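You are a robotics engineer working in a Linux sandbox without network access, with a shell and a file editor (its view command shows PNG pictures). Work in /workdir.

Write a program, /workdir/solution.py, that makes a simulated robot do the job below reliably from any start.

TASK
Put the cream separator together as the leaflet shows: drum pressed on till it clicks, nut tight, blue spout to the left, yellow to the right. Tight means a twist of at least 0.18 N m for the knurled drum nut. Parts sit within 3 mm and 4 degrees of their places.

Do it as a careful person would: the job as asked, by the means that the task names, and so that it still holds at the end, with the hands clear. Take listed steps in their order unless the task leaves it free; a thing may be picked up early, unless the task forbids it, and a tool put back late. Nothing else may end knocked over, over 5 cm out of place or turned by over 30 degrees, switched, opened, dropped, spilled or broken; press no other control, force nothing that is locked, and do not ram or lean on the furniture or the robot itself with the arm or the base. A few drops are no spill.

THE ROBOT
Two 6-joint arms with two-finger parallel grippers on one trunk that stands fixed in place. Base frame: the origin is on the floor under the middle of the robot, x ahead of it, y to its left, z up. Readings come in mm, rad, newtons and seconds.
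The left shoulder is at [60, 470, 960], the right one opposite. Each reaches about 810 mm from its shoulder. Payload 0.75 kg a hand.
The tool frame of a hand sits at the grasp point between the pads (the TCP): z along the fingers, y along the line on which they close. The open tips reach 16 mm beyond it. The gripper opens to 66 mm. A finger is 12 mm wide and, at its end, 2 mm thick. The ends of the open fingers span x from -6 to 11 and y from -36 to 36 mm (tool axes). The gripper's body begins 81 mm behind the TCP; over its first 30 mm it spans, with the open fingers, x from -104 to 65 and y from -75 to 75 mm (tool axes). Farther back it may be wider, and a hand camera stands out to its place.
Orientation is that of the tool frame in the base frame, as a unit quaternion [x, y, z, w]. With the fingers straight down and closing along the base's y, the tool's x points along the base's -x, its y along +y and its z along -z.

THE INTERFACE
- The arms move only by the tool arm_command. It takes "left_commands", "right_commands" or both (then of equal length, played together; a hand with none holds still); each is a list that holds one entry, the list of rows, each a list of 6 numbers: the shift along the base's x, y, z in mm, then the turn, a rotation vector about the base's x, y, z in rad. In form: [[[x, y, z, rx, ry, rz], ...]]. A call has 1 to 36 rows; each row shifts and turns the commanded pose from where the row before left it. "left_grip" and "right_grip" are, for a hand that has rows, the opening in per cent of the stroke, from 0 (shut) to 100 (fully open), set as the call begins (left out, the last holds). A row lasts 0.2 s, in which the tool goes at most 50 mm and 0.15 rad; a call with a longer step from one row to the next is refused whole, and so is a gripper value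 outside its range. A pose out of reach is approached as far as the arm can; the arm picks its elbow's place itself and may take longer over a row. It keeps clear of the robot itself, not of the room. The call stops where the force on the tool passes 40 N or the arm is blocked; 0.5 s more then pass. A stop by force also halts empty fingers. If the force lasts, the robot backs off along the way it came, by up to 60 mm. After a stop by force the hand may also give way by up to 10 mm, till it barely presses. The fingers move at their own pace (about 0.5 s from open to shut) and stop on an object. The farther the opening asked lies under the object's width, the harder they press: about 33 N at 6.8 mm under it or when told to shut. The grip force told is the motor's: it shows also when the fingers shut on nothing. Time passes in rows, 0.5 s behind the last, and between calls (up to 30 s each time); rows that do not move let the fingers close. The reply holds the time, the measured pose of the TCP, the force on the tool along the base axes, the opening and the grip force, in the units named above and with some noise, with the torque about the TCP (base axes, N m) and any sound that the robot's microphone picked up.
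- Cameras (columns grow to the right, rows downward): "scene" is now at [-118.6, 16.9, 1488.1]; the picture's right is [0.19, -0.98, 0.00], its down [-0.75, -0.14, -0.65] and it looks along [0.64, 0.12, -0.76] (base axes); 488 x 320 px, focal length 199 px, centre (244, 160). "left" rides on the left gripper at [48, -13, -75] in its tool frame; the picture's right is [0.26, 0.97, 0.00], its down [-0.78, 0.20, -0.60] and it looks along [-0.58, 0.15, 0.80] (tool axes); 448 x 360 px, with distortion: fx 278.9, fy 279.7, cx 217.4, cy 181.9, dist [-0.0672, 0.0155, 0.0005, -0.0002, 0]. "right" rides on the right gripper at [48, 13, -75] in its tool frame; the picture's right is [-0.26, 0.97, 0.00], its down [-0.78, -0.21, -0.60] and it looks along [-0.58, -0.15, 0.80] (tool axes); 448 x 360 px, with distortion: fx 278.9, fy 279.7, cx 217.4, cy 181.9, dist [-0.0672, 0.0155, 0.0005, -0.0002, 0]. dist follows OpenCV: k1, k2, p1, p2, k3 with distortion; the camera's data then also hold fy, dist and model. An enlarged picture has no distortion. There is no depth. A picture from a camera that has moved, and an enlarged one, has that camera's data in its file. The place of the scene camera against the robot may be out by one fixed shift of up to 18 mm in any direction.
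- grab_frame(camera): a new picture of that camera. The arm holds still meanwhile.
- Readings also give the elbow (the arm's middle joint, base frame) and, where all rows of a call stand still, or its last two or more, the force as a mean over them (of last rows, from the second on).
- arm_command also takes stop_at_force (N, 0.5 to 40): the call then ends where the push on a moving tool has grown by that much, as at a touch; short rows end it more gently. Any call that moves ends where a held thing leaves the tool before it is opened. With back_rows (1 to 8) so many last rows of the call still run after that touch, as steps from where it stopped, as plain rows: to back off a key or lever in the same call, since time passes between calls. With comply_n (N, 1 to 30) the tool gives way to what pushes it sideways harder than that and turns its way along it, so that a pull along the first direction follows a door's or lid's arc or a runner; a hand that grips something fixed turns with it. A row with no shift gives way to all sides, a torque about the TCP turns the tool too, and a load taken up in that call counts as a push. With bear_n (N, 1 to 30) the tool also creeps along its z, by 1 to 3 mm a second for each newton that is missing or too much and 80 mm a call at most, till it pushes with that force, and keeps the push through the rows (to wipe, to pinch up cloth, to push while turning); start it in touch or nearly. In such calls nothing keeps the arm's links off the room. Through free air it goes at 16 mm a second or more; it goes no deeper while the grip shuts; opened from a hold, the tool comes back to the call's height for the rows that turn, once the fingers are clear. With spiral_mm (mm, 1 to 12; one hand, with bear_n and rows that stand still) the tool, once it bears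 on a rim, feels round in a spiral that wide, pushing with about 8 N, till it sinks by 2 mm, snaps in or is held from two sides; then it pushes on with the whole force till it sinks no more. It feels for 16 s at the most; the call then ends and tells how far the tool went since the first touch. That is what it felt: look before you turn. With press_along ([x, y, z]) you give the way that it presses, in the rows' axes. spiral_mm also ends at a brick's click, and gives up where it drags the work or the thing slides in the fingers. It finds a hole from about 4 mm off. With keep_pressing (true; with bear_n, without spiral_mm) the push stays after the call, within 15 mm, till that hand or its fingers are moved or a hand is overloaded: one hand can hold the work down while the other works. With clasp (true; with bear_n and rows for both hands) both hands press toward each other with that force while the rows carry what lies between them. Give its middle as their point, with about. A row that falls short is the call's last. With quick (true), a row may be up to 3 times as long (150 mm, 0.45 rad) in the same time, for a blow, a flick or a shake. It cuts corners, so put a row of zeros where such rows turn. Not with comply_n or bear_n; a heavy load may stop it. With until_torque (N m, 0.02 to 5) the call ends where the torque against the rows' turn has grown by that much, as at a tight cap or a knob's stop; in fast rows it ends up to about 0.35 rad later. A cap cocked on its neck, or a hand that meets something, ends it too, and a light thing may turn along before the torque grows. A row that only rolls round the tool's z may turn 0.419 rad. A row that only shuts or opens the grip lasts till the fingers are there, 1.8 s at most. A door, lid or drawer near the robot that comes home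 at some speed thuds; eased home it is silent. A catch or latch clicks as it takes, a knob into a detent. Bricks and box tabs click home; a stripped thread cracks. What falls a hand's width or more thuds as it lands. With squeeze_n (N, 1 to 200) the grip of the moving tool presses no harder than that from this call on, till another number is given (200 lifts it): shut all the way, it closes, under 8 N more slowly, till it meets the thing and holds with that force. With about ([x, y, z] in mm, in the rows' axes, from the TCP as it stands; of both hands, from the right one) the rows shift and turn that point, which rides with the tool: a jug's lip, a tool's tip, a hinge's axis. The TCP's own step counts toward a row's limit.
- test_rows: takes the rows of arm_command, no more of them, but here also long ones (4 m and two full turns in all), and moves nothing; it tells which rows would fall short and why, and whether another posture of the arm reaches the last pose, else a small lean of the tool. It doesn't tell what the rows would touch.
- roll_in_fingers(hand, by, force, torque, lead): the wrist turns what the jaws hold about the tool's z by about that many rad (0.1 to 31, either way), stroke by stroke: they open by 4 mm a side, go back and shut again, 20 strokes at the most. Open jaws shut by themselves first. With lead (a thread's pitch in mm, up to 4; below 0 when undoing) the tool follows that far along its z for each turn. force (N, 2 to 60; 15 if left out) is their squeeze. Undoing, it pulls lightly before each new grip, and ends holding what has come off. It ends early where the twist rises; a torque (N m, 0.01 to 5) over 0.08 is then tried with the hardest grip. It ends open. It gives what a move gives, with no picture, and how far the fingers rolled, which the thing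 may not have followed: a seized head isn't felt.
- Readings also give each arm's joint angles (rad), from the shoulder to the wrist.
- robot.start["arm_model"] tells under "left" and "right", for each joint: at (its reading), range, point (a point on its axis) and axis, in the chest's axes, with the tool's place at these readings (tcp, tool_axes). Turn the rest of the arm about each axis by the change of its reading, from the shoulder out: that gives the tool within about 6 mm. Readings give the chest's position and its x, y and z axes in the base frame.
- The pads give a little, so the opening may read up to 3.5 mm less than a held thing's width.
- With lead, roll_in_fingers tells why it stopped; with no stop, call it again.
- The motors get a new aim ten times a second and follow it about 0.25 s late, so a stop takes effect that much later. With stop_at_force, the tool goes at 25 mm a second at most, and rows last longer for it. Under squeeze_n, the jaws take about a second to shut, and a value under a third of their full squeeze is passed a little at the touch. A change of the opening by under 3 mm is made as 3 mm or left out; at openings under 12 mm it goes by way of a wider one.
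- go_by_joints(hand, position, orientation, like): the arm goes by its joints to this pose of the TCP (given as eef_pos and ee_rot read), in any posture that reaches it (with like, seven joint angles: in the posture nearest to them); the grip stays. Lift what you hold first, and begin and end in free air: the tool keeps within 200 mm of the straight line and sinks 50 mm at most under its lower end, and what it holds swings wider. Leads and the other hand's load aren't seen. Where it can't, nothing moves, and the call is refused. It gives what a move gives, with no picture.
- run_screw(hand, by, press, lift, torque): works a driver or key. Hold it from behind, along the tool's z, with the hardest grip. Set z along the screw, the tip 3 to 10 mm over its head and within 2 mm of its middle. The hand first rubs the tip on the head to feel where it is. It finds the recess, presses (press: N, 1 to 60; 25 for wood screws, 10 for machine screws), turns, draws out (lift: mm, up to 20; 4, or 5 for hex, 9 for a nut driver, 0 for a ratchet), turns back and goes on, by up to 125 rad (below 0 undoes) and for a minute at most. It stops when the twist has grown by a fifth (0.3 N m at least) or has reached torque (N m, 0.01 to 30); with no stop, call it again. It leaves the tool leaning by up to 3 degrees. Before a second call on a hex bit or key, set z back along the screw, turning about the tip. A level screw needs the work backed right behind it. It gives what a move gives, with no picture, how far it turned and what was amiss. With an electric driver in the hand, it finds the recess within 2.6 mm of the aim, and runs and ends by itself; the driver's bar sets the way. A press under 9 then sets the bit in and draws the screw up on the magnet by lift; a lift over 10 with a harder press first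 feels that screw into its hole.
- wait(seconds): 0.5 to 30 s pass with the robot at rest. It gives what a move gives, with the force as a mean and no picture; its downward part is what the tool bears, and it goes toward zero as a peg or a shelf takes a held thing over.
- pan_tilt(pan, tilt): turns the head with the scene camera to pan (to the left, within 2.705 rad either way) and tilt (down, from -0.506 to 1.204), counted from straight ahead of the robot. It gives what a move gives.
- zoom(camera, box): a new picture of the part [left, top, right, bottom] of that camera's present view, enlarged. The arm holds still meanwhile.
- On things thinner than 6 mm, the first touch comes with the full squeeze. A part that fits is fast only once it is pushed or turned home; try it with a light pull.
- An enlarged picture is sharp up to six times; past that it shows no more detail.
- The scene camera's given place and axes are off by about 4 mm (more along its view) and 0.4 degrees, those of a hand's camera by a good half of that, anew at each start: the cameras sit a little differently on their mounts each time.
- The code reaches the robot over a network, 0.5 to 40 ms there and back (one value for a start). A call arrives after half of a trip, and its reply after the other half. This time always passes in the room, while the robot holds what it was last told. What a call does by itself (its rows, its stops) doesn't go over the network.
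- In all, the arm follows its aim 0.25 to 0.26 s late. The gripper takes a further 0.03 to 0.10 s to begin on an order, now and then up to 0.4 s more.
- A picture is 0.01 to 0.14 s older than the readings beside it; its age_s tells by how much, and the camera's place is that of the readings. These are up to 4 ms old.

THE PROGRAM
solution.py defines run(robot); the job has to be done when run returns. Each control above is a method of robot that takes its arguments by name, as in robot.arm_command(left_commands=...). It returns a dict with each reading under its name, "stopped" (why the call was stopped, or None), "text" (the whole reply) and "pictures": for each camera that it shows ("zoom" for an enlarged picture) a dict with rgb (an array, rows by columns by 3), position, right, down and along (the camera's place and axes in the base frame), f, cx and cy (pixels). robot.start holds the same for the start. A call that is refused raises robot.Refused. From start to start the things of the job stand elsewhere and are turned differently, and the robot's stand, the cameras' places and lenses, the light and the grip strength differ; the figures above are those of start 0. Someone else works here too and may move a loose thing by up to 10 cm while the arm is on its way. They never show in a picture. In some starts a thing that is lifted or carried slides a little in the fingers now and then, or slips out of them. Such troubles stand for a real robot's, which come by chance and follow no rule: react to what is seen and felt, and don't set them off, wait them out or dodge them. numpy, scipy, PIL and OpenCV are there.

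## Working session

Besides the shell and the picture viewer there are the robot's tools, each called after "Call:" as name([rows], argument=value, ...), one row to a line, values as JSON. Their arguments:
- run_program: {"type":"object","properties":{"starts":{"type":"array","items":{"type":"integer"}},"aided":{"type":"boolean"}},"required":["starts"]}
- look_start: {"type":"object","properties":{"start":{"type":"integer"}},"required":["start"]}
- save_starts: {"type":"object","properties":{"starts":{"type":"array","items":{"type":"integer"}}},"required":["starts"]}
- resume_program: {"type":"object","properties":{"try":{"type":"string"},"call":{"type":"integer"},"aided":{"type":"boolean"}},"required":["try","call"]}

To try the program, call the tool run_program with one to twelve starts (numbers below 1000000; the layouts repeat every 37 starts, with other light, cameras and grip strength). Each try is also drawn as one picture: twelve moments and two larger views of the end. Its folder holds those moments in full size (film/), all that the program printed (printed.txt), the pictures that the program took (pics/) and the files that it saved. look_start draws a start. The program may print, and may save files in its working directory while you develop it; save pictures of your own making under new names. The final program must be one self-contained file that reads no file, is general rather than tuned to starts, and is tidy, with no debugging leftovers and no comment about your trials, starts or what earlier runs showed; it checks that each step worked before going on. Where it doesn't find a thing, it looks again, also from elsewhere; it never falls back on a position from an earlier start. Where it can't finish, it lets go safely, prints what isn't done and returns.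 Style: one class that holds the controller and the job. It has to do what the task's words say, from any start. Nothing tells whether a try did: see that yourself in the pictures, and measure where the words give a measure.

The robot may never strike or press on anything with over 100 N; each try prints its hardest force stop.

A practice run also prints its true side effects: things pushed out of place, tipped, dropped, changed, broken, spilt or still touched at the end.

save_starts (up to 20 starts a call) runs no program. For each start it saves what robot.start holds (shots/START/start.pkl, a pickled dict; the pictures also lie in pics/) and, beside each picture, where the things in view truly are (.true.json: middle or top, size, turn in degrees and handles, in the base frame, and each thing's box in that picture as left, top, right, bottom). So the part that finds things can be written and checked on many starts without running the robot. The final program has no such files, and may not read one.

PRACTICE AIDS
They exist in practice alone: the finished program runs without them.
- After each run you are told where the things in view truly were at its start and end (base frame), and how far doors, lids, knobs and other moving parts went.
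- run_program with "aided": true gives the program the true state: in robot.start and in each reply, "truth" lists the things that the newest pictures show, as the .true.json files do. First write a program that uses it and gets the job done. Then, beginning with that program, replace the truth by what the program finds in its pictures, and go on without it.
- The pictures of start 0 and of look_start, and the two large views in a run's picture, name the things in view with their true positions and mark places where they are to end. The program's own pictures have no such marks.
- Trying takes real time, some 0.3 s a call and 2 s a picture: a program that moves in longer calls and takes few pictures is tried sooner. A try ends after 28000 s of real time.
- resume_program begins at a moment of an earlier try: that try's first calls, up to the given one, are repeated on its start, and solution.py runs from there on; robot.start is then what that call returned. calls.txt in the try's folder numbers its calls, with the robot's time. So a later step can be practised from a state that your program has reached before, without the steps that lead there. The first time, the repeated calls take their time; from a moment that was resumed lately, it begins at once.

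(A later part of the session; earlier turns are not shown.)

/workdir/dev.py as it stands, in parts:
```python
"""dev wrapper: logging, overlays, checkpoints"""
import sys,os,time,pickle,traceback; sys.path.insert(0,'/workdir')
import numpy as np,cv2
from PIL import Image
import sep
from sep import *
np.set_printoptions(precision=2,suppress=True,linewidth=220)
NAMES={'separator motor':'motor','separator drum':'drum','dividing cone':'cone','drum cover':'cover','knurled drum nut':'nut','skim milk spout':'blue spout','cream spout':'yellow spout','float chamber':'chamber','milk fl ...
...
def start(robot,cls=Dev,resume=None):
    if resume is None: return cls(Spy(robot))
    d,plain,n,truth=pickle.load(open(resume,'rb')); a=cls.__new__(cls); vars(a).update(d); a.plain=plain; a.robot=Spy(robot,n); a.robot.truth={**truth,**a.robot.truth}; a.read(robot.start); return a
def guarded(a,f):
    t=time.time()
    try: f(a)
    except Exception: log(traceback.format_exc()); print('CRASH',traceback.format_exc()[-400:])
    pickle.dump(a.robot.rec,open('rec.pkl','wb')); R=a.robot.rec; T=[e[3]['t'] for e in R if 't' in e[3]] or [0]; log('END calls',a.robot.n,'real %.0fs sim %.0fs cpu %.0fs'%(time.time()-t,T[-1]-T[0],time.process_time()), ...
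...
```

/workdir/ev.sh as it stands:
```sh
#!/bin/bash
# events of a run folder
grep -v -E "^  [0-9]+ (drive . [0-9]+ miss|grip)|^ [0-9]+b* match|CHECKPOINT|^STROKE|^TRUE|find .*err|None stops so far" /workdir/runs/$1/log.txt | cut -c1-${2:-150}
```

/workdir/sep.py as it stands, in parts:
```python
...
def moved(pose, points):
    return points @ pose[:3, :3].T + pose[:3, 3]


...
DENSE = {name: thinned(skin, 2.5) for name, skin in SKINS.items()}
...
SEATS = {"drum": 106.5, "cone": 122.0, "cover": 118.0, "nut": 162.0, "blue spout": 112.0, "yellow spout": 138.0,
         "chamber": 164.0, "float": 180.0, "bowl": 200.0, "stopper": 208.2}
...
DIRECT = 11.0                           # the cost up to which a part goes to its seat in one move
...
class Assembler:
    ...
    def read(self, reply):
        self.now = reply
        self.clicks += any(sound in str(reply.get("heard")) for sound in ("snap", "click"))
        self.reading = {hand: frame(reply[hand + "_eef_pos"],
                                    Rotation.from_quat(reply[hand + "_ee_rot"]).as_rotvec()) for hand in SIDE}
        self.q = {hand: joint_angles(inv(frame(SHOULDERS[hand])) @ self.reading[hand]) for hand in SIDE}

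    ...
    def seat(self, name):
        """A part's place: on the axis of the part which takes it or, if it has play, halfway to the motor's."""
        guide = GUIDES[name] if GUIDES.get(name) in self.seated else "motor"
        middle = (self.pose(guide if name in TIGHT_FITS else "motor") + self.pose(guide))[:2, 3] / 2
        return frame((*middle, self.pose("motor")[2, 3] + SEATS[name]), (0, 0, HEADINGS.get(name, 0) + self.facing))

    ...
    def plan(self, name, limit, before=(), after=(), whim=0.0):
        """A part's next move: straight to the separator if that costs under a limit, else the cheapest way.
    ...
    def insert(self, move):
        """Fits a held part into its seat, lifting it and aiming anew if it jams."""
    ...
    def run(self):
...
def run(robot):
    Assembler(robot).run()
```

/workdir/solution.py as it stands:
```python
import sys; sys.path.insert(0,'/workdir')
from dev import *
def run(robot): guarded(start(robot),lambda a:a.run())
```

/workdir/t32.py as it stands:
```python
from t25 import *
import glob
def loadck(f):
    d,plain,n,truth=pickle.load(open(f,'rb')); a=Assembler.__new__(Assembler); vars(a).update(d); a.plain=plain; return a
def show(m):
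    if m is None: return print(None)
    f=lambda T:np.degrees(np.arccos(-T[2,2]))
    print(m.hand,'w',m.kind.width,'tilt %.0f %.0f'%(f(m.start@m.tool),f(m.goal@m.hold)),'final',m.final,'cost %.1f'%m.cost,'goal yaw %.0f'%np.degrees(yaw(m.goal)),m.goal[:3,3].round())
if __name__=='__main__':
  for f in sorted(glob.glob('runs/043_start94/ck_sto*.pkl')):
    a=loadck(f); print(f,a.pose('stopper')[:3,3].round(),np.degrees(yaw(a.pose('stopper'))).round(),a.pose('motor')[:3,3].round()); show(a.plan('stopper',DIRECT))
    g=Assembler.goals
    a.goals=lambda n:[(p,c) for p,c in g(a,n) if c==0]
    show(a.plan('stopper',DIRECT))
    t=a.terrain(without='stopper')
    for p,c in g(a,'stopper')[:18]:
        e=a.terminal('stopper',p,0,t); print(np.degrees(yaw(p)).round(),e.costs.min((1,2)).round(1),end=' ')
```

```bash
cd /workdir; cat > mkfull.py <<'E'
"""solution.py = sep.py with the logging wrapper appended (development only)"""
d=open('dev.py').read().replace("import sep\nfrom sep import *\n","").replace("; sys.path.insert(0,'/workdir')","")
open('solution.py','w').write(open('sep.py').read()+'\n\n'+d+"\ndef run(robot): guarded(start(robot),lambda a:a.run())\n")
E
python mkfull.py; OMP_NUM_THREADS=1 python -c "import solution; print(solution.run)"; cat > t60.py <<'E'
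from t32 import *
import time
for f in ['runs/046_start112/ck_sto30.pkl','runs/046_start127/ck_sto30.pkl','runs/046_start107/ck_sto1151.pkl','runs/046_start107/ck_blu691.pkl','runs/046_start127/ck_cov169.pkl','runs/046_start128/ck_blu1210.pkl']:
    a=loadck(f); n={'sto':'stopper','blu':'blue spout','cov':'cover'}[f.split('ck_')[1][:3]]
    t=time.time(); show(a.plan(n,DIRECT)); print('%.1fs'%(time.time()-t))
    if n=='stopper':
        stack = [moved(a.seat(name), DENSE[name]) for name in list(SEATS)[len(a.seated):-1]]
        t=time.time(); show(a.plan(n,DIRECT,stack,stack)); show(a.plan(n,0,(),stack)); print('%.1fs'%(time.time()-t))
E
OMP_NUM_THREADS=1 python t60.py
```

```text
<function run at 0x7fa6832a5760>
left w 9 tilt 30 75 final False cost 24.7 goal yaw 20 [383. 138. 758.]
3.1s
None
left w 9 tilt 30 75 final False cost 24.1 goal yaw 40 [383. 138. 758.]
5.8s
right w 12 tilt 65 65 final False cost 19.3 goal yaw 160 [370. -96. 758.]
2.1s
None
right w 12 tilt 65 65 final False cost 19.5 goal yaw 120 [370.  24. 758.]
4.5s
left w 44 tilt 27 28 final False cost 14.8 goal yaw -90 [474.  20. 770.]
2.5s
left w 44 tilt 27 28 final False cost 14.8 goal yaw -90 [474.  20. 770.]
left w 44 tilt 27 28 final False cost 14.8 goal yaw -90 [474.  20. 770.]
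4.9s
right w 3 tilt 0 0 final False cost 8.9 goal yaw 90 [ 549. -280.  758.]
0.7s
right w 34.6 tilt 60 60 final True cost 4.1 goal yaw 40 [561.  83. 876.]
0.1s
left w 18.6 tilt 40 40 final True cost 1.4 goal yaw 180 [531.  80. 870.]
0.1s
```

Call:
run_program(starts=[164,181,149,165,173,153,168,155,178,157,162,183], aided=true)

```text
start 164: the program ran to its end; ended at 1558 s after 1459 calls; force stops 0; side effects: none; picture: runs/047_start164/film.png
truly, at the start (base frame, mm): dividing cone middle [421.0, -62.0, 775.0], turned -130.0 degrees; drum cover middle [553.0, -59.0, 780.0], turned 96.0 degrees; skim milk spout middle [598.0, -216.0, 774.0], turned -2.0 degrees; cream spout middle [440.0, -212.0, 774.0], turned 180.0 degrees; float chamber middle [420.0, 247.0, 779.0], turned -90.0 degrees; milk float middle [429.0, 349.0, 769.0], turned 164.0 degrees; separator bowl middle [585.0, 387.0, 800.0], turned -180.0 degrees; milk stopper middle [670.0, -4.0, 810.0], turned -107.0 degrees; separator drum middle [362.0, 116.0, 792.0], turned -158.0 degrees; knurled drum nut middle [490.0, -50.0, 764.0], turned -90.0 degrees; separator motor middle [565.0, 75.0, 820.0], turned -90.0 degrees; dairy board middle [515.0, 75.0, 764.0], turned -90.0 degrees
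truly, at the end (base frame, mm): skim milk spout middle [566.0, 117.0, 886.0], turned 180.0 degrees; cream spout middle [565.0, 44.0, 912.0], turned 1.0 degrees; float chamber middle [566.0, 76.0, 943.0], turned -160.0 degrees; separator bowl middle [565.0, 76.0, 1000.0], turned 104.0 degrees; milk stopper middle [565.0, 76.0, 1018.0], turned -89.0 degrees
The separator is put together.

start 181: the program ran to its end; ended at 1084 s after 893 calls; force stops 0; side effects: none; picture: runs/047_start181/film.png
truly, at the start (base frame, mm): dividing cone middle [344.0, -100.0, 774.0], turned 112.0 degrees; drum cover middle [468.0, -207.0, 780.0], turned -31.0 degrees; skim milk spout middle [605.0, -315.0, 774.0], turned 0.0 degrees; cream spout middle [440.0, -362.0, 774.0], turned -180.0 degrees; float chamber middle [374.0, 153.0, 779.0], turned 15.0 degrees; milk float middle [422.0, 288.0, 769.0], turned -79.0 degrees; separator bowl middle [580.0, 223.0, 800.0], turned -90.0 degrees; milk stopper middle [689.0, 53.0, 802.0], turned 56.0 degrees; separator drum middle [363.0, -13.0, 792.0], turned -143.0 degrees; knurled drum nut middle [549.0, -183.0, 764.0], turned -72.0 degrees; separator motor middle [565.0, -75.0, 820.0], turned -90.0 degrees; dairy board middle [515.0, -75.0, 764.0], turned -90.0 degrees
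truly, at the end (base frame, mm): drum cover middle [570.0, -79.0, 898.0], turned -73.0 degrees; skim milk spout middle [657.0, -389.0, 774.0], turned -43.0 degrees; cream spout middle [442.0, -364.0, 774.0], turned -180.0 degrees; float chamber middle [376.0, 151.0, 779.0], turned 15.0 degrees; milk float middle [424.0, 286.0, 769.0], turned -79.0 degrees; separator bowl middle [582.0, 221.0, 800.0], turned -90.0 degrees; milk stopper middle [689.0, 53.0, 802.0], turned 56.0 degrees; separator drum middle [569.0, -79.0, 899.0], turned 167.0 degrees; knurled drum nut middle [569.0, -79.0, 926.0], turned -132.0 degrees; scrap tray middle [485.0, 595.0, 764.0], turned -90.0 degrees; brass thumb nut middle [390.0, 730.0, 758.0], turned -90.0 degrees
Not done: the blue spout could not be seated. Still loose: blue spout, yellow spout, chamber, float, bowl, stopper.

start 149: the program ran to its end; ended at 1293 s after 1230 calls; force stops 0; side effects: none; picture: runs/047_start149/film.png
truly, at the start (base frame, mm): dividing cone middle [350.0, -162.0, 775.0], turned -90.0 degrees; drum cover middle [371.0, -281.0, 780.0], turned -5.0 degrees; skim milk spout middle [555.0, -365.0, 774.0], turned 0.0 degrees; cream spout middle [351.0, -446.0, 774.0], turned -38.0 degrees; float chamber middle [370.0, 47.0, 779.0], turned -90.0 degrees; milk float middle [348.0, 199.0, 769.0], turned -57.0 degrees; separator bowl middle [627.0, 154.0, 800.0], turned 161.0 degrees; milk stopper middle [502.0, -28.0, 774.0], turned 36.0 degrees; separator drum middle [350.0, -75.0, 792.0], turned -90.0 degrees; knurled drum nut middle [440.0, -250.0, 764.0], turned -90.0 degrees; separator motor middle [515.0, -125.0, 820.0], turned -90.0 degrees; dairy board middle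 [465.0, -125.0, 764.0], turned -90.0 degrees
truly, at the end (base frame, mm): skim milk spout middle [512.0, -85.0, 886.0], turned -180.0 degrees; cream spout middle [513.0, -159.0, 912.0], turned 1.0 degrees; float chamber middle [513.0, -125.0, 943.0], turned -119.0 degrees; separator bowl middle [513.0, -124.0, 1000.0], turned -178.0 degrees; milk stopper middle [513.0, -125.0, 1018.0], turned -91.0 degrees; scrap tray middle [435.0, 545.0, 764.0], turned -90.0 degrees; brass thumb nut middle [340.0, 680.0, 758.0], turned -90.0 degrees; roller guard middle [340.0, 768.0, 754.0], turned -90.0 degrees
The separator is put together.

start 165: the program ran to its end; ended at 1262 s after 1128 calls; force stops 0; side effects: none; picture: runs/047_start165/film.png
truly, at the start (base frame, mm): dividing cone middle [350.0, 38.0, 775.0], turned -90.0 degrees; drum cover middle [350.0, -48.0, 780.0], turned -90.0 degrees; skim milk spout middle [555.0, -165.0, 774.0], turned 0.0 degrees; cream spout middle [362.0, -193.0, 774.0], turned -65.0 degrees; float chamber middle [361.0, 299.0, 779.0], turned -164.0 degrees; milk float middle [351.0, 415.0, 769.0], turned 95.0 degrees; separator bowl middle [625.0, 361.0, 800.0], turned -90.0 degrees; milk stopper middle [704.0, 273.0, 759.0], turned -68.0 degrees; separator drum middle [312.0, 134.0, 792.0], turned -84.0 degrees; knurled drum nut middle [454.0, -36.0, 764.0], turned -112.0 degrees; separator motor middle [515.0, 75.0, 820.0], turned -90.0 degrees; dairy board middle [465.0, 75.0, 764.0], turned -90.0 degrees
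truly, at the end (base frame, mm): skim milk spout middle [517.0, 117.0, 886.0], turned 178.0 degrees; cream spout middle [515.0, 45.0, 912.0], turned 0.0 degrees; float chamber middle [515.0, 77.0, 943.0], turned -112.0 degrees; separator bowl middle [515.0, 77.0, 1000.0], turned -139.0 degrees; milk stopper middle [514.0, 76.0, 1018.0], turned -87.0 degrees; scrap tray middle [435.0, 745.0, 764.0], turned -90.0 degrees
The separator is put together.

start 173: the program ran to its end; ended at 1598 s after 1451 calls; force stops 0; side effects: none; picture: runs/047_start173/film.png
truly, at the start (base frame, mm): dividing cone middle [350.0, -162.0, 775.0], turned -90.0 degrees; drum cover middle [350.0, -248.0, 780.0], turned -90.0 degrees; skim milk spout middle [555.0, -365.0, 774.0], turned 0.0 degrees; cream spout middle [351.0, -416.0, 774.0], turned -20.0 degrees; float chamber middle [370.0, 47.0, 779.0], turned -90.0 degrees; milk float middle [321.0, 171.0, 769.0], turned 133.0 degrees; separator bowl middle [530.0, 173.0, 800.0], turned -90.0 degrees; milk stopper middle [483.0, 43.0, 767.0], turned -94.0 degrees; separator drum middle [350.0, -75.0, 792.0], turned -90.0 degrees; knurled drum nut middle [440.0, -250.0, 764.0], turned -90.0 degrees; separator motor middle [515.0, -125.0, 820.0], turned -90.0 degrees; dairy board middle [465.0, -125.0, 764.0], turned -90.0 degrees
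truly, at the end (base frame, mm): skim milk spout middle [516.0, -85.0, 886.0], turned 180.0 degrees; cream spout middle [517.0, -159.0, 912.0], turned 0.0 degrees; float chamber middle [516.0, -125.0, 943.0], turned -119.0 degrees; separator bowl middle [516.0, -125.0, 1000.0], turned -108.0 degrees; milk stopper middle [516.0, -125.0, 1018.0], turned 89.0 degrees; scrap tray middle [435.0, 545.0, 764.0], turned -90.0 degrees; brass thumb nut middle [340.0, 680.0, 758.0], turned -90.0 degrees; roller guard middle [340.0, 768.0, 754.0], turned -90.0 degrees
The separator is put together.

start 153: the program ran to its end; ended at 1255 s after 1107 calls; force stops 0; side effects: none; picture: runs/047_start153/film.png
truly, at the start (base frame, mm): dividing cone middle [400.0, -162.0, 775.0], turned -90.0 degrees; drum cover middle [363.0, -247.0, 780.0], turned -135.0 degrees; skim milk spout middle [605.0, -365.0, 774.0], turned 0.0 degrees; cream spout middle [422.0, -440.0, 774.0], turned 133.0 degrees; float chamber middle [373.0, 84.0, 779.0], turned 149.0 degrees; milk float middle [421.0, 237.0, 769.0], turned 118.0 degrees; separator bowl middle [580.0, 173.0, 800.0], turned -90.0 degrees; milk stopper middle [672.0, 0.0, 810.0], turned -107.0 degrees; separator drum middle [378.0, -65.0, 792.0], turned 26.0 degrees; knurled drum nut middle [490.0, -250.0, 764.0], turned -90.0 degrees; separator motor middle [565.0, -125.0, 820.0], turned -90.0 degrees; dairy board middle [515.0, -125.0, 764.0], turned -90.0 degrees
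truly, at the end (base frame, mm): skim milk spout middle [567.0, -85.0, 886.0], turned 180.0 degrees; cream spout middle [566.0, -159.0, 912.0], turned 1.0 degrees; float chamber middle [565.0, -125.0, 943.0], turned 129.0 degrees; separator bowl middle [565.0, -126.0, 1000.0], turned -112.0 degrees; milk stopper middle [565.0, -126.0, 1018.0], turned -90.0 degrees; brass thumb nut middle [390.0, 680.0, 758.0], turned -90.0 degrees; scrap tray middle [485.0, 545.0, 764.0], turned -90.0 degrees; roller guard middle [390.0, 768.0, 754.0], turned -90.0 degrees
The separator is put together.

start 168: the program ran to its end; ended at 1569 s after 1383 calls; force stops 0; side effects: none; picture: runs/047_start168/film.png
truly, at the start (base frame, mm): dividing cone middle [388.0, -87.0, 773.0], turned -153.0 degrees; drum cover middle [457.0, -187.0, 780.0], turned 80.0 degrees; skim milk spout middle [655.0, -265.0, 774.0], turned 0.0 degrees; cream spout middle [424.0, -334.0, 774.0], turned 7.0 degrees; float chamber middle [470.0, 147.0, 779.0], turned -90.0 degrees; milk float middle [426.0, 321.0, 769.0], turned -22.0 degrees; separator bowl middle [630.0, 273.0, 800.0], turned -90.0 degrees; milk stopper middle [628.0, 158.0, 810.0], turned -179.0 degrees; separator drum middle [457.0, 36.0, 792.0], turned 20.0 degrees; knurled drum nut middle [560.0, -217.0, 764.0], turned -24.0 degrees; separator motor middle [615.0, -25.0, 820.0], turned -90.0 degrees; dairy board middle [565.0, -25.0, 764.0], turned -90.0 degrees
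truly, at the end (base frame, mm): skim milk spout middle [616.0, 11.0, 886.0], turned 179.0 degrees; cream spout middle [615.0, -62.0, 912.0], turned -1.0 degrees; float chamber middle [616.0, -29.0, 943.0], turned -120.0 degrees; separator bowl middle [615.0, -30.0, 1000.0], turned -131.0 degrees; milk stopper middle [614.0, -30.0, 1018.0], turned -91.0 degrees; scrap tray middle [535.0, 645.0, 764.0], turned -90.0 degrees
The separator is put together.

start 155: the program ran to its end; ended at 1304 s after 1161 calls; force stops 0; side effects: none; picture: runs/047_start155/film.png
truly, at the start (base frame, mm): dividing cone middle [392.0, -173.0, 775.0], turned 88.0 degrees; drum cover middle [400.0, -248.0, 780.0], turned -90.0 degrees; skim milk spout middle [605.0, -365.0, 774.0], turned 0.0 degrees; cream spout middle [409.0, -394.0, 774.0], turned 102.0 degrees; float chamber middle [410.0, 72.0, 779.0], turned 85.0 degrees; milk float middle [441.0, 245.0, 769.0], turned 87.0 degrees; separator bowl middle [580.0, 173.0, 800.0], turned -90.0 degrees; milk stopper middle [597.0, -11.0, 810.0], turned -38.0 degrees; separator drum middle [339.0, -73.0, 791.0], turned 113.0 degrees; knurled drum nut middle [490.0, -250.0, 764.0], turned -90.0 degrees; separator motor middle [565.0, -125.0, 820.0], turned -90.0 degrees; dairy board middle [515.0, -125.0, 764.0], turned -90.0 degrees
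truly, at the end (base frame, mm): skim milk spout middle [567.0, -87.0, 886.0], turned 178.0 degrees; cream spout middle [565.0, -160.0, 912.0], turned 1.0 degrees; float chamber middle [565.0, -127.0, 943.0], turned 62.0 degrees; separator bowl middle [565.0, -127.0, 1000.0], turned -103.0 degrees; milk stopper middle [564.0, -127.0, 1018.0], turned -90.0 degrees; brass thumb nut middle [390.0, 680.0, 758.0], turned -90.0 degrees; scrap tray middle [485.0, 545.0, 764.0], turned -90.0 degrees; roller guard middle [390.0, 768.0, 754.0], turned -90.0 degrees
The separator is put together.

start 178: the program ran to its end; ended at 1340 s after 1188 calls; force stops 0; side effects: none; picture: runs/047_start178/film.png
truly, at the start (base frame, mm): dividing cone middle [350.0, -162.0, 775.0], turned -90.0 degrees; drum cover middle [350.0, -248.0, 780.0], turned -90.0 degrees; skim milk spout middle [555.0, -365.0, 774.0], turned 0.0 degrees; cream spout middle [363.0, -397.0, 774.0], turned 17.0 degrees; float chamber middle [370.0, 47.0, 779.0], turned -90.0 degrees; milk float middle [413.0, 244.0, 769.0], turned 54.0 degrees; separator bowl middle [614.0, 162.0, 800.0], turned -177.0 degrees; milk stopper middle [641.0, 13.0, 802.0], turned 16.0 degrees; separator drum middle [288.0, -75.0, 791.0], turned -55.0 degrees; knurled drum nut middle [440.0, -250.0, 764.0], turned -90.0 degrees; separator motor middle [515.0, -125.0, 820.0], turned -90.0 degrees; dairy board middle [465.0, -125.0, 764.0], turned -90.0 degrees
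truly, at the end (base frame, mm): skim milk spout middle [515.0, -87.0, 886.0], turned -180.0 degrees; cream spout middle [515.0, -160.0, 912.0], turned 1.0 degrees; float chamber middle [515.0, -126.0, 943.0], turned -100.0 degrees; separator bowl middle [514.0, -127.0, 1000.0], turned 92.0 degrees; milk stopper middle [514.0, -127.0, 1018.0], turned 90.0 degrees; brass thumb nut middle [340.0, 680.0, 758.0], turned -90.0 degrees; scrap tray middle [435.0, 545.0, 764.0], turned -90.0 degrees; roller guard middle [340.0, 768.0, 754.0], turned -90.0 degrees
The separator is put together.

start 157: the program ran to its end; ended at 1133 s after 1039 calls; force stops 0; side effects: none; picture: runs/047_start157/film.png
truly, at the start (base frame, mm): dividing cone middle [284.0, -60.0, 772.0], turned -18.0 degrees; drum cover middle [381.0, -154.0, 780.0], turned -106.0 degrees; skim milk spout middle [553.0, -310.0, 774.0], turned -1.0 degrees; cream spout middle [365.0, -312.0, 774.0], turned 179.0 degrees; float chamber middle [370.0, 147.0, 779.0], turned -90.0 degrees; milk float middle [290.0, 296.0, 767.0], turned -52.0 degrees; separator bowl middle [530.0, 273.0, 800.0], turned -90.0 degrees; milk stopper middle [578.0, 142.0, 810.0], turned -56.0 degrees; separator drum middle [350.0, 25.0, 792.0], turned -90.0 degrees; knurled drum nut middle [447.0, -138.0, 764.0], turned 100.0 degrees; separator motor middle [515.0, -25.0, 820.0], turned -90.0 degrees; dairy board middle [465.0, -25.0, 764.0], turned -90.0 degrees
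truly, at the end (base frame, mm): skim milk spout middle [515.0, 13.0, 886.0], turned -180.0 degrees; cream spout middle [514.0, -60.0, 912.0], turned 0.0 degrees; float chamber middle [514.0, -26.0, 943.0], turned -129.0 degrees; separator bowl middle [514.0, -26.0, 1000.0], turned -61.0 degrees; milk stopper middle [513.0, -26.0, 1018.0], turned -89.0 degrees; scrap tray middle [435.0, 645.0, 764.0], turned -90.0 degrees; brass thumb nut middle [340.0, 780.0, 758.0], turned -90.0 degrees
The separator is put together.

start 162: the program ran to its end; ended at 1190 s after 1088 calls; force stops 0; side effects: none; picture: runs/047_start162/film.png
truly, at the start (base frame, mm): dividing cone middle [350.0, -62.0, 775.0], turned -90.0 degrees; drum cover middle [332.0, -148.0, 780.0], turned -21.0 degrees; skim milk spout middle [555.0, -265.0, 774.0], turned 0.0 degrees; cream spout middle [387.0, -323.0, 774.0], turned -27.0 degrees; float chamber middle [370.0, 147.0, 779.0], turned -90.0 degrees; milk float middle [385.0, 289.0, 769.0], turned 160.0 degrees; separator bowl middle [637.0, 217.0, 799.0], turned -140.0 degrees; milk stopper middle [652.0, 38.0, 802.0], turned -167.0 degrees; separator drum middle [317.0, 15.0, 792.0], turned -176.0 degrees; knurled drum nut middle [412.0, -179.0, 764.0], turned -74.0 degrees; separator motor middle [515.0, -25.0, 820.0], turned -90.0 degrees; dairy board middle [465.0, -25.0, 764.0], turned -90.0 degrees
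truly, at the end (base frame, mm): skim milk spout middle [516.0, 13.0, 886.0], turned 179.0 degrees; cream spout middle [515.0, -60.0, 912.0], turned 0.0 degrees; float chamber middle [514.0, -27.0, 943.0], turned -94.0 degrees; separator bowl middle [514.0, -27.0, 1000.0], turned 170.0 degrees; milk stopper middle [513.0, -27.0, 1018.0], turned 89.0 degrees; scrap tray middle [435.0, 645.0, 764.0], turned -90.0 degrees; brass thumb nut middle [340.0, 780.0, 758.0], turned -90.0 degrees
The separator is put together.

start 183: the program ran to its end; ended at 1181 s after 1115 calls; force stops 0; side effects: none; picture: runs/047_start183/film.png
truly, at the start (base frame, mm): dividing cone middle [350.0, -112.0, 775.0], turned -90.0 degrees; drum cover middle [290.0, -196.0, 778.0], turned 13.0 degrees; skim milk spout middle [555.0, -315.0, 774.0], turned 0.0 degrees; cream spout middle [363.0, -378.0, 774.0], turned -30.0 degrees; float chamber middle [370.0, 97.0, 779.0], turned -90.0 degrees; milk float middle [339.0, 279.0, 769.0], turned -131.0 degrees; separator bowl middle [530.0, 223.0, 800.0], turned -90.0 degrees; milk stopper middle [637.0, -83.0, 802.0], turned -89.0 degrees; separator drum middle [350.0, -25.0, 792.0], turned -90.0 degrees; knurled drum nut middle [387.0, -222.0, 764.0], turned 169.0 degrees; separator motor middle [515.0, -75.0, 820.0], turned -90.0 degrees; dairy board middle [465.0, -75.0, 764.0], turned -90.0 degrees
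truly, at the end (base frame, mm): skim milk spout middle [515.0, -36.0, 886.0], turned -180.0 degrees; cream spout middle [515.0, -109.0, 912.0], turned 1.0 degrees; float chamber middle [514.0, -77.0, 943.0], turned -109.0 degrees; separator bowl middle [514.0, -78.0, 1000.0], turned -29.0 degrees; milk stopper middle [514.0, -78.0, 1018.0], turned -91.0 degrees; scrap tray middle [435.0, 595.0, 764.0], turned -90.0 degrees; brass thumb nut middle [340.0, 730.0, 758.0], turned -90.0 degrees
The separator is put together.
```

```bash
cd /workdir; ./ev.sh 047_start181 200 | sed -n '/HEADING/,$p' | head -70; grep "TRUE blue" runs/047_start181/log.txt
```

```text
HEADING 2.0
PLAN stopper left w44 tilt 55->55 final False cost 18.9 3.1s
PLAN stopper left w44 tilt 55->55 final False cost 14.1 3.0s
PLAN blue spout right w3 tilt 0->0 final False cost 8.9 0.8s
 766 SETTLE False
 766 APPROACH False
TRANSFER blue spout False 
PLAN blue spout right w3 tilt 7->8 final False cost 9.3 1.0s
 785 SETTLE False
 785 APPROACH False
TRANSFER blue spout False 
PLAN blue spout right w3 tilt 8->8 final False cost 9.5 0.7s
 804 SETTLE False
 804 APPROACH False
TRANSFER blue spout False 
PLAN blue spout right w3 tilt 1->0 final False cost 10.4 0.7s
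 815 APPROACH False
TRANSFER blue spout False 
PLAN blue spout right w3 tilt 1->0 final False cost 9.3 0.8s
 834 SETTLE False
 834 APPROACH False
TRANSFER blue spout False 
PLAN blue spout right w3 tilt 23->23 final False cost 9.8 0.9s
 843 APPROACH False
TRANSFER blue spout False 
 849 ASTRAY ['blue spout'] []
 856 ASTRAY ['blue spout'] []
PLAN blue spout right w3 tilt 0->0 final False cost 9.4 0.8s
 861 APPROACH False
TRANSFER blue spout False 
PLAN blue spout right w3 tilt 15->15 final False cost 9.4 0.7s
 872 APPROACH False
TRANSFER blue spout False 
PLAN blue spout right w3 tilt 15->15 final False cost 11.1 1.0s
 881 APPROACH False
TRANSFER blue spout False 
PLAN blue spout right w3 tilt 22->23 final False cost 9.5 0.6s
 892 APPROACH False
TRANSFER blue spout False 
END calls 893 real 2867s sim 1080s cpu 98s {'zoom': (271, 121), 'arm_command': (572, 2497), 'grab_frame': (34, 15), 'pan_tilt': (1, 1), 'wait': (15, 55)}
TRUE blue spout [  41.3 -195.8   -0. ] yaw 1.0 tilt 0 foot [ 0. 32.] motor [569.0, -80.0, 820.0] -88.0
TRUE blue spout [  42.  -194.7   -0. ] yaw 0.0 tilt 0 foot [ 0. 32.] motor [569.0, -80.0, 820.0] -88.0
TRUE blue spout [  41.6 -191.8   -0. ] yaw 2.0 tilt 0 foot [ 0. 32.] motor [569.0, -80.0, 820.0] -88.0
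TRUE blue spout [  50.2 -189.8   -0. ] yaw 4.0 tilt 0 foot [ 0. 32.] motor [569.0, -79.0, 820.0] -88.0
TRUE blue spout [  52.7 -189.8   -0. ] yaw -1.0 tilt 0 foot [ 0. 32.] motor [569.0, -79.0, 820.0] -88.0
TRUE blue spout [  93.7 -261.4   -0. ] yaw -36.0 tilt 0 foot [ 0. 32.] motor [569.0, -79.0, 820.0] -88.0
TRUE blue spout [  82.9 -277.2   -0. ] yaw -33.0 tilt 0 foot [ 0. 32.] motor [569.0, -79.0, 820.0] -88.0
TRUE blue spout [  98. -277.   -0.] yaw -46.0 tilt 0 foot [ 0. 32.] motor [569.0, -79.0, 820.0] -88.0
TRUE blue spout [  99. -278.   -0.] yaw -46.0 tilt 0 foot [ 0. 32.] motor [569.0, -79.0, 820.0] -88.0
TRUE blue spout [ 119.9 -271.1    1. ] yaw -48.0 tilt 1 foot [-1. 34.] motor [569.0, -79.0, 820.0] -88.0
```

```bash
cd /workdir; for s in 164 149 165 173 153 168 155 178 157 162 183; do echo "== $s"; ./ev.sh 047_start$s 170 | grep -v -E "^(PLAN .* final True|TRANSFER .* True \[|EST|HEADING|END| *[0-9]+ PRESS True|.*heard: snap|.*find leaflet|.*BEAR_DOWN)" ; done | cut -c1-170
```

```text
== 164
PLAN stopper None
PLAN stopper right w12 tilt 65->65 final False cost 20.3 2.8s
TRANSFER stopper True 
PLAN blue spout right w3 tilt 22->23 final False cost 11.3 0.6s
TRANSFER blue spout True 
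PLAN yellow spout right w50 tilt 0->0 final False cost 9.1 0.8s
TRANSFER yellow spout True 
INSPECT ['blue spout']
TRU blu[2. 1.]177/886 yel[0. 0.]0/912 cha[-2.  0.]-161/943 flo[-3.  0.]53/949 bow[-2.  0.]103/1000 sto[-2. -1.]-90/1018 motor [566.0, 76.0] -90.0
INSPECT ['yellow spout', 'stopper']
TRU blu[0. 1.]180/886 yel[1. 0.]3/912 cha[-2.  0.]-158/943 flo[-3.  0.]56/949 bow[-2.  0.]106/1000 sto[-2. -1.]-87/1018 motor [566.0, 76.0] -90.0
INSPECT ['chamber', 'bowl', 'stopper']
TRU blu[0. 1.]180/886 yel[-2.  1.]0/912 cha[-3.  0.]-160/943 flo[-4.  0.]53/949 bow[-3.  0.]104/1000 sto[-4.  0.]-90/1018 motor [566.0, 76.0] -90.0
INSPECT ['stopper']
TRU blu[0. 1.]180/886 yel[-1.  1.]1/912 cha[0. 0.]-160/943 flo[-2.  0.]54/949 bow[0. 0.]104/1000 sto[-1.  0.]-90/1018 motor [566.0, 76.0] -90.0
INSPECT []
TRU blu[0. 1.]180/886 yel[-1.  1.]1/912 cha[0. 0.]-160/943 flo[-2.  0.]54/949 bow[-1.  0.]104/1000 sto[-1.  0.]-89/1018 motor [566.0, 76.0] -90.0
== 149
PLAN stopper None
PLAN stopper left w9 tilt 32->68 final False cost 23.4 5.2s
TRANSFER stopper True 
 726 SETTLE False
 737 SETTLE False
 748 SETTLE False
 759 SETTLE False
 770 SETTLE False
 781 SETTLE False
 792 SETTLE False
 797 ALIGN False
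 797 INSERT False
 800 PUT_BACK None
TRANSFER yellow spout False 
PLAN bowl left w4 tilt 7->8 final False cost 8.2 0.4s
TRANSFER bowl True 
INSPECT ['stopper']
TRU blu[-2.  0.]-180/886 yel[-2. -1.]0/912 cha[-2. -1.]-120/943 flo[-2.  0.]63/949 bow[-2. -1.]-179/1000 sto[-2. -1.]-91/1018 motor [514.0, -125.0] -90.0
INSPECT []
TRU blu[-2.  0.]-180/886 yel[-1. -1.]1/912 cha[-1.  0.]-119/943 flo[-1.  1.]63/949 bow[-1.  1.]-178/1000 sto[-1.  0.]-91/1018 motor [514.0, -125.0] -90.0
== 165
PLAN stopper None
PLAN stopper None
PLAN stopper None
PLAN stopper None
PLAN blue spout right w3 tilt 0->0 final False cost 8.6 0.6s
TRANSFER blue spout True 
PLAN stopper left w9 tilt 42->42 final False cost 20.5 4.7s
TRANSFER stopper True 
INSPECT []
TRU blu[2. 0.]178/886 yel[0. 1.]0/912 cha[0. 0.]-112/943 flo[1. 0.]136/949 bow[0. 0.]-139/1000 sto[-1. -1.]-87/1018 motor [515.0, 77.0] -90.0
== 173
PLAN stopper left w9 tilt 20->68 final False cost 23.8 6.9s
PLAN stopper left w9 tilt 12->75 final False cost 24.2 10.4s
PLAN stopper left w9 tilt 20->68 final False cost 23.5 2.9s
PLAN stopper left w9 tilt 20->68 final False cost 24.0 4.0s
   !642 arm_command stopped in row 6 (right hand): the held thing left the tool; the commanded pose is now the measured one stopped in row 6 (right hand): the held thing 
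  642 drive r 17 FAILED miss [-131.4 -243.1 -70.2|-0.3 -0.6 -18.6] F [1 0 1] w0.0 
 642 TRAVEL False
 642 BRING False
TRANSFER yellow spout False 
 651 ASTRAY ['yellow spout'] []
 658 ASTRAY ['yellow spout'] []
PLAN bowl left w4 tilt 0->0 final False cost 8.3 0.5s
TRANSFER bowl True 
 1017 SETTLE False
 1017 APPROACH False
TRANSFER stopper False [165.89 199.84  90.37   0.  ]
 1036 SETTLE False
 1036 APPROACH False
TRANSFER stopper False [167.02 200.39  89.9    0.  ]
  route right False 2.7s
 1058 TRAVEL False
  route right False 3.3s
 1058 TRAVEL False
 1058 BRING False
 1061 PUT_BACK None
TRANSFER stopper False 
  route right False 2.3s
 1085 TRAVEL False
  route right False 2.3s
 1085 TRAVEL False
 1085 BRING False
 1088 PUT_BACK None
TRANSFER stopper False 
  route right False 1.2s
 1111 TRAVEL False
  route right False 1.0s
 1111 TRAVEL False
 1111 BRING False
 1114 PUT_BACK None
TRANSFER stopper False 
  route right False 0.8s
 1141 TRAVEL False
  route right False 0.8s
 1141 TRAVEL False
 1141 BRING False
 1144 PUT_BACK None
TRANSFER stopper False 
 1169 SETTLE False
 1169 APPROACH False
TRANSFER stopper False [151.46 199.88  91.39   0.  ]
PLAN stopper None
 1185 find stopper 0.0 2s  
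 1188 find stopper 0.0 2s  
 1191 find stopper 0.0 2s  
 1194 find stopper 0.0 2s  
 1197 find stopper 0.0 2s  
PLAN stopper left w44 tilt 10->3 final False cost 16.4 3.5s
TRANSFER stopper True 
INSPECT ['stopper']
TRU blu[0. 1.]180/886 yel[1. 0.]0/912 cha[1. 0.]-120/943 flo[1. 1.]113/949 bow[0. 1.]-108/1000 sto[0. 1.]88/1018 motor [516.0, -126.0] -90.0
INSPECT ['stopper']
TRU blu[0. 1.]180/886 yel[1. 0.]0/912 cha[1. 1.]-119/943 flo[1. 1.]114/949 bow[1. 1.]-107/1000 sto[0. 2.]90/1018 motor [516.0, -126.0] -90.0
INSPECT []
TRU blu[0. 1.]180/886 yel[1. 0.]0/912 cha[0. 1.]-119/943 flo[0. 1.]113/949 bow[0. 1.]-108/1000 sto[0. 1.]89/1018 motor [516.0, -126.0] -90.0
== 153
PLAN stopper None
PLAN stopper left w44 tilt 65->65 final False cost 17.5 6.1s
TRANSFER stopper True 
PLAN blue spout right w3 tilt 0->0 final False cost 8.6 0.7s
TRANSFER blue spout True 
PLAN float left w43 tilt 0->0 final False cost 8.4 0.3s
TRANSFER float True 
PLAN bowl left w4 tilt 8->8 final False cost 8.4 0.4s
TRANSFER bowl True 
INSPECT []
TRU blu[0. 1.]180/886 yel[-1.  0.]1/912 cha[-2.  1.]129/943 flo[-1.  0.]68/949 bow[-2.  0.]-112/1000 sto[-2.  0.]-90/1018 motor [567.0, -126.0] -90.0
== 168
PLAN stopper left w44 tilt 45->45 final False cost 16.4 7.4s
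 633 SETTLE False
 762 ASTRAY ['stopper'] [('sto', np.float64(0.28), 37), ('sto', np.float64(0.3), 18)]
   !797 arm_command stopped in row 5 (right hand): the held thing left the tool; the commanded pose is now the measured one stopped in row 5 (right hand): the held thing 
  797 drive r 7 FAILED miss [1.9 -0.4 10.8|1.0 -0.7 16.2] F [0 0 2] w0.4 {'push': 0, 'learn': False}
 809 ASTRAY ['stopper'] [('sto', np.float64(0.24), 37), ('sto', np.float64(0.26), 18)]
 815 ASTRAY ['stopper'] [('sto', np.float64(0.21), 37), ('sto', np.float64(0.26), 18)]
PLAN stopper left w44 tilt 50->50 final False cost 16.9 4.4s
PLAN blue spout right w3 tilt 15->15 final False cost 10.7 0.8s
TRANSFER blue spout True 
PLAN chamber left w3 tilt 0->0 final False cost 9.8 0.4s
TRANSFER chamber True 
PLAN bowl left w4 tilt 0->0 final False cost 10.3 0.6s
TRANSFER bowl True 
PLAN stopper left w44 tilt 45->45 final False cost 16.3 3.8s
TRANSFER stopper True 
INSPECT []
TRU blu[0. 0.]179/886 yel[-1.  0.]-1/912 cha[0. 0.]-120/943 flo[-1.  0.]-163/949 bow[-1. -1.]-131/1000 sto[-2. -1.]-91/1018 motor [616.0, -29.0] -91.0
== 155
PLAN stopper None
PLAN stopper left w12 tilt 45->45 final False cost 11.0 6.5s
TRANSFER stopper True 
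 111 ASTRAY ['cone'] [('con', np.float64(0.01), 49)]
 119 ASTRAY ['cone'] [('con', np.float64(0.01), 49)]
   !559 arm_command stopped in row 12 (right hand): the held thing left the tool; the commanded pose is now the measured one stopped in row 12 (right hand): the held thin
  559 drive r 19 FAILED miss [1.8 -1.6 13.5|0.2 -1.2 30.9] F [-1 -1  0] w0.0 {'push': 0, 'learn': False}
PLAN blue spout right w3 tilt 0->0 final False cost 8.6 0.6s
TRANSFER blue spout True 
PLAN float left w43 tilt 0->0 final False cost 8.3 0.4s
TRANSFER float True 
PLAN bowl left w4 tilt 0->0 final False cost 8.3 0.7s
   !960 arm_command stopped in row 6 (left hand): the held thing left the tool; the commanded pose is now the measured one stopped in row 6 (left hand): the held thing le
  960 drive l 6 FAILED miss [82.8 27.6 7.3|0.4 0.9 0.3] F [-3  4  0] w0.0 
 960 TRAVEL False
 960 BRING False
TRANSFER bowl False 
 969 ASTRAY ['bowl'] []
 976 ASTRAY ['bowl'] []
PLAN bowl left w4 tilt 8->8 final False cost 8.4 0.6s
TRANSFER bowl True 
INSPECT []
TRU blu[ 2. -1.]178/886 yel[ 0. -1.]1/912 cha[ 0. -1.]62/943 flo[-1.  0.]38/949 bow[ 0. -1.]-103/1000 sto[-1. -1.]-90/1018 motor [565.0, -126.0] -90.0
== 178
PLAN stopper left w12 tilt 55->55 final False cost 19.4 7.6s
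PLAN stopper right w12 tilt 65->65 final False cost 15.3 4.9s
 171 ALIGN False
 171 INSERT False
 174 PUT_BACK None
TRANSFER cover False 
 272 LOWER False
 518 SETTLE False
PLAN stopper left w44 tilt 55->55 final False cost 15.8 3.9s
PLAN float left w43 tilt 0->0 final False cost 8.1 0.4s
TRANSFER float True 
PLAN bowl left w4 tilt 8->8 final False cost 8.2 0.6s
TRANSFER bowl True 
PLAN stopper left w44 tilt 55->55 final False cost 14.4 3.9s
TRANSFER stopper True 
INSPECT []
TRU blu[0. 0.]-180/886 yel[0. 0.]1/912 cha[0. 1.]-100/943 flo[2. 1.]14/949 bow[-1.  0.]92/1000 sto[-1.  0.]90/1018 motor [515.0, -127.0] -90.0
== 157
 564 ASTRAY ['float'] [('flo', np.float64(0.28), 72)]
 570 ASTRAY ['float'] [('flo', np.float64(0.29), 72)]
PLAN float left w43 tilt 3->15 final False cost 9.5 0.4s
TRANSFER float True 
INSPECT []
TRU blu[-1.  0.]-180/886 yel[-2.  0.]0/912 cha[-2.  1.]-129/943 flo[-3.  2.]47/949 bow[-2.  1.]-61/1000 sto[-3.  1.]-89/1018 motor [516.0, -27.0] -90.0
== 162
PLAN stopper None
PLAN stopper left w44 tilt 50->50 final False cost 16.1 5.2s
TRANSFER stopper True 
PLAN blue spout right w3 tilt 0->0 final False cost 8.8 0.5s
 582 APPROACH False
TRANSFER blue spout False 
 588 ASTRAY ['blue spout'] []
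 595 ASTRAY ['blue spout'] []
PLAN blue spout right w3 tilt 7->8 final False cost 9.2 0.5s
TRANSFER blue spout True 
INSPECT []
TRU blu[ 1. -1.]179/886 yel[ 0. -1.]0/912 cha[-1. -1.]-94/943 flo[-1.  0.]-110/949 bow[-1. -1.]170/1000 sto[-2. -1.]89/1018 motor [515.0, -26.0] -90.0
== 183
 206 SETTLE False
PLAN stopper None
PLAN stopper right w12 tilt 50->50 final False cost 14.7 2.3s
TRANSFER stopper True 
INSPECT []
TRU blu[0. 1.]-180/886 yel[0. 1.]1/912 cha[-1.  0.]-109/943 flo[0. 2.]-51/949 bow[-1. -1.]-29/1000 sto[-1. -1.]-91/1018 motor [515.0, -77.0] -90.0
```

```bash
cd /workdir; sed -n '/PLAN blue spout/,/TRUE blue spout \[  50/p' runs/047_start181/log.txt | sed -E 's/(boa|hol|cov|dru|bow|cha|yel|flo|mot|nut)[0-9]+,?//g' | cut -c1-170 | head -80; ls runs/047_start181/ov | grep -E "^07[5-9]" | tr '\n' ' '
```

```text
PLAN blue spout right w3 tilt 0->0 final False cost 8.9 0.8s
CHECKPOINT blu752 call 753
  754 grip r 22 -> 21.6 f0.1
  755 drive r 3 miss [-10.7 -2.9 -20.8|-0.1 0.2 -0.5] F [-6 -2  1] w21.6 
 0756 match blue spout q0.88 R:blu88/125,blu98/8 (35.6 -195.7 -0.1 tilt -0.1 0.1 yaw -0.0) err[-1.4  2.1  0. ] tt0
  757 drive r 2 miss [-11.4 -2.2 -20.3|-0.0 0.5 -0.4] F [-7 -1  1] w21.6 
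 0758 match blue spout q0.90 R:blu90/68 (34.6 -195.9 -0.1 tilt -0.1 0.1 yaw -0.0) err[-2.4  1.9 -0. ] tt0
  759 drive r 2 miss [-6.1 -0.3 -5.8|0.2 -0.5 -0.1] F [-10  -2  14] w21.1 
 0760 match blue spout q0.82 R:blu82/75 (36.8 -195.0 -0.2 tilt 0.1 0.2 yaw -0.0) err[-2.2  1.8  0. ] tt0
  761 drive r 2 miss [-5.9 -1.0 -6.1|0.3 -0.5 -0.0] F [-9 -3 13] w21.1 
  762 drive r 2 miss [-5.4 -0.8 -6.1|0.2 -0.6 -0.0] F [-5  0 14] w21.4 
  763 drive r 2 miss [-5.2 -0.3 -6.3|0.2 -0.4 -0.0] F [-8 -2 14] w21.1 
  764 drive r 2 miss [-5.0 -0.2 -6.4|0.2 -0.4 -0.0] F [-6 -2 16] w20.9 
  765 drive r 2 miss [-5.1 -0.4 -6.4|0.2 -0.3 -0.1] F [-9 -2 16] w21.1 
  766 drive r 2 miss [-4.9 -0.3 -6.4|0.1 -0.4 -0.0] F [-10  -2  18] w21.1 
 766 SETTLE False
 766 APPROACH False
TRANSFER blue spout False 
TRUE blue spout [  41.3 -195.8   -0. ] yaw 1.0 tilt 0 foot [ 0. 32.] motor [569.0, -80.0, 820.0] -88.0
PLAN blue spout right w3 tilt 7->8 final False cost 9.3 1.0s
CHECKPOINT blu772 call 773
  774 drive r 9 miss [-12.3 -4.0 -26.5|-1.3 1.5 -0.2] F [ 6  2 -3] w21.6 
 0775 match blue spout q0.79 R:blu79/188 (36.1 -195.4 0.3 tilt -0.3 -0.1 yaw -0.1) err[0.9 2.3 0.3] tt0
  776 drive r 2 miss [-5.4 -2.1 -18.7|-0.5 0.6 0.2] F [1 0 2] w21.6 
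 0777 match blue spout q0.78 R:blu78/131 (35.8 -195.5 0.3 tilt -0.4 -0.1 yaw -0.1) err[0.7 2.3 0.2] tt0
  778 drive r 2 miss [-1.8 -2.2 -5.5|-0.1 -0.1 -0.1] F [-9 -5 17] w21.1 
 0779 match blue spout q0.66 R:blu66/128 (38.3 -195.1 0.4 tilt -0.2 -0.1 yaw -0.1) err[0.2 0.6 0.4] tt0
  780 drive r 2 miss [-3.0 -2.2 -6.2|-0.0 -0.4 -0.2] F [-8 -4 15] w21.1 
  781 drive r 1 miss [-2.2 -1.9 -6.2|0.0 -0.6 -0.3] F [-7 -3 16] w21.1 
  782 drive r 1 miss [-2.3 -1.8 -6.0|-0.0 -0.4 -0.2] F [-7 -4 15] w21.4 
  783 drive r 1 miss [-2.0 -1.9 -6.1|-0.0 -0.4 -0.2] F [-8 -4 17] w21.1 
  784 drive r 1 miss [-1.7 -1.7 -6.0|0.1 -0.4 -0.2] F [-6 -4 16] w21.1 
  785 drive r 1 miss [-0.9 -1.0 -6.0|-0.1 -0.5 -0.2] F [-5 -2 13] w21.6 
 785 SETTLE False
 785 APPROACH False
TRANSFER blue spout False 
TRUE blue spout [  42.  -194.7   -0. ] yaw 0.0 tilt 0 foot [ 0. 32.] motor [569.0, -80.0, 820.0] -88.0
PLAN blue spout right w3 tilt 8->8 final False cost 9.5 0.7s
CHECKPOINT blu791 call 792
  793 drive r 9 miss [-11.1 -2.9 -22.6|-0.5 1.4 -0.2] F [-6 -4  0] w21.6 
 0794 match blue spout q0.84 R:blu84/205 (39.2 -194.4 1.3 tilt -0.5 0.1 yaw 0.3) err[1.3 0.3 1.4] tt0
  795 drive r 3 miss [-9.1 -4.8 -20.6|-0.7 1.1 -0.3] F [-8 -2  1] w21.6 
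 0796 match blue spout q0.84 R:blu84/130 (39.2 -194.5 1.3 tilt -0.6 0.1 yaw 0.3) err[1.2 0.3 1.4] tt0
  797 drive r 2 miss [-5.2 -3.0 -5.8|-0.3 0.3 -0.3] F [-8 -3 13] w21.6 
 0798 match blue spout q0.31 R:blu31/129 (39.2 -194.5 1.3 tilt -0.6 0.1 yaw 0.3) err[-2.8 -2.7  1.4] tt0
  799 drive r 2 miss [-4.1 -2.1 -5.8|0.1 -0.2 -0.1] F [-7 -4 15] w21.6 
  800 drive r 1 miss [-4.0 -2.0 -5.8|-0.1 -0.1 -0.0] F [-7 -3 14] w21.6 
  801 drive r 1 miss [-3.9 -2.1 -5.8|0.1 -0.1 -0.0] F [-8 -3 16] w21.6 
  802 drive r 1 miss [-3.8 -2.0 -5.9|0.1 -0.1 -0.0] F [-8 -4 18] w21.6 
  803 drive r 1 miss [-3.8 -2.0 -5.9|0.1 -0.2 -0.0] F [-7 -4 18] w21.6 
  804 drive r 1 miss [-3.8 -2.0 -5.9|0.1 -0.2 -0.0] F [-7 -3 18] w21.6 
 804 SETTLE False
 804 APPROACH False
TRANSFER blue spout False 
TRUE blue spout [  41.6 -191.8   -0. ] yaw 2.0 tilt 0 foot [ 0. 32.] motor [569.0, -80.0, 820.0] -88.0
PLAN blue spout right w3 tilt 1->0 final False cost 10.4 0.7s
CHECKPOINT blu810 call 811
  812 drive r 9 miss [-13.3 -3.4 -25.7|-0.4 1.7 0.4] F [ 7  2 -2] w21.6 
 0813 match blue spout q0.83 R:blu83/93 (40.6 -191.8 1.6 tilt -0.8 0.2 yaw 1.8) err[0.6 2.  1.8] tt0
  814 drive r 3 miss [-2.9 2.3 -0.4|0.7 -0.6 0.1] F [-10  -2  20] w21.1 
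 0815 match blue spout q0.10 R:blu10/131 (40.6 -191.8 1.6 tilt -0.8 0.2 yaw 1.8) err[-11.4  -2.    1.8] tt0
 0815b match blue spout q0.86 R:blu86/91 (53.6 -187.5 1.7 tilt -1.0 -0.2 yaw 2.3) err[2.  2.3 1.7] tt0
 815 APPROACH False
TRANSFER blue spout False 
TRUE blue spout [  50.2 -189.8   -0. ] yaw 4.0 tilt 0 foot [ 0. 32.] motor [569.0, -79.0, 820.0] -88.0
PLAN blue spout right w3 tilt 1->0 final False cost 9.3 0.8s
CHECKPOINT blu821 call 822
  823 drive r 6 miss [-10.7 -4.6 -23.9|-1.1 1.5 -0.2] F [-1  0  1] w21.6 
 0824 match blue spout q0.79 R:blu79/223 (51.0 -187.6 2.0 tilt -1.2 -0.2 yaw 1.4) err[6.7 4.1 1.9] tt0
  825 drive r 2 miss [-8.5 -2.4 -20.8|-0.7 1.1 -0.1] F [0 1 1] w21.6 
 0826 match blue spout q0.78 R:blu78/109 (50.6 -187.9 2.0 tilt -1.2 -0.1 yaw 1.6) err[6.3 3.8 2. ] tt0
  827 drive r 2 miss [-4.8 -0.7 -5.9|-0.2 0.0 -0.2] F [-10  -4  15] w21.1 
 0828 match blue spout q0.74 R:blu74/110 (52.7 -187.2 2.1 tilt -1.0 -0.2 yaw -0.1) err[4.4 3.6 2. ] tt0
  829 drive r 2 miss [-4.8 -2.2 -6.1|-0.3 -0.0 -0.2] F [-10  -3  16] w21.1 
  830 drive r 2 miss [-4.4 -2.2 -6.2|-0.3 0.3 -0.2] F [-6 -2 16] w21.1 
  831 drive r 2 miss [-3.2 -1.3 -6.2|0.1 -0.3 0.3] F [-4  0 17] w21.1 
  832 drive r 1 miss [-3.3 -1.3 -6.1|0.1 -0.2 0.1] F [-7 -3 15] w21.4 
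  833 drive r 1 miss [-3.1 -1.3 -6.2|0.3 -0.4 0.1] F [-5 -2 18] w21.1 
  834 drive r 1 miss [-3.4 -1.2 -6.1|0.1 -0.4 0.1] F [-5 -3 14] w21.6 
 834 SETTLE False
0756.pkl 0756_right.jpg 0758.pkl 0758_right.jpg 0760.pkl 0760_right.jpg 0775.pkl 0775_right.jpg 0777.pkl 0777_right.jpg 0779.pkl 0779_right.jpg 0794.pkl 0794_right.jpg 0796.pkl 0796_right.jpg 0798.pkl 0798_right.jpg 
```

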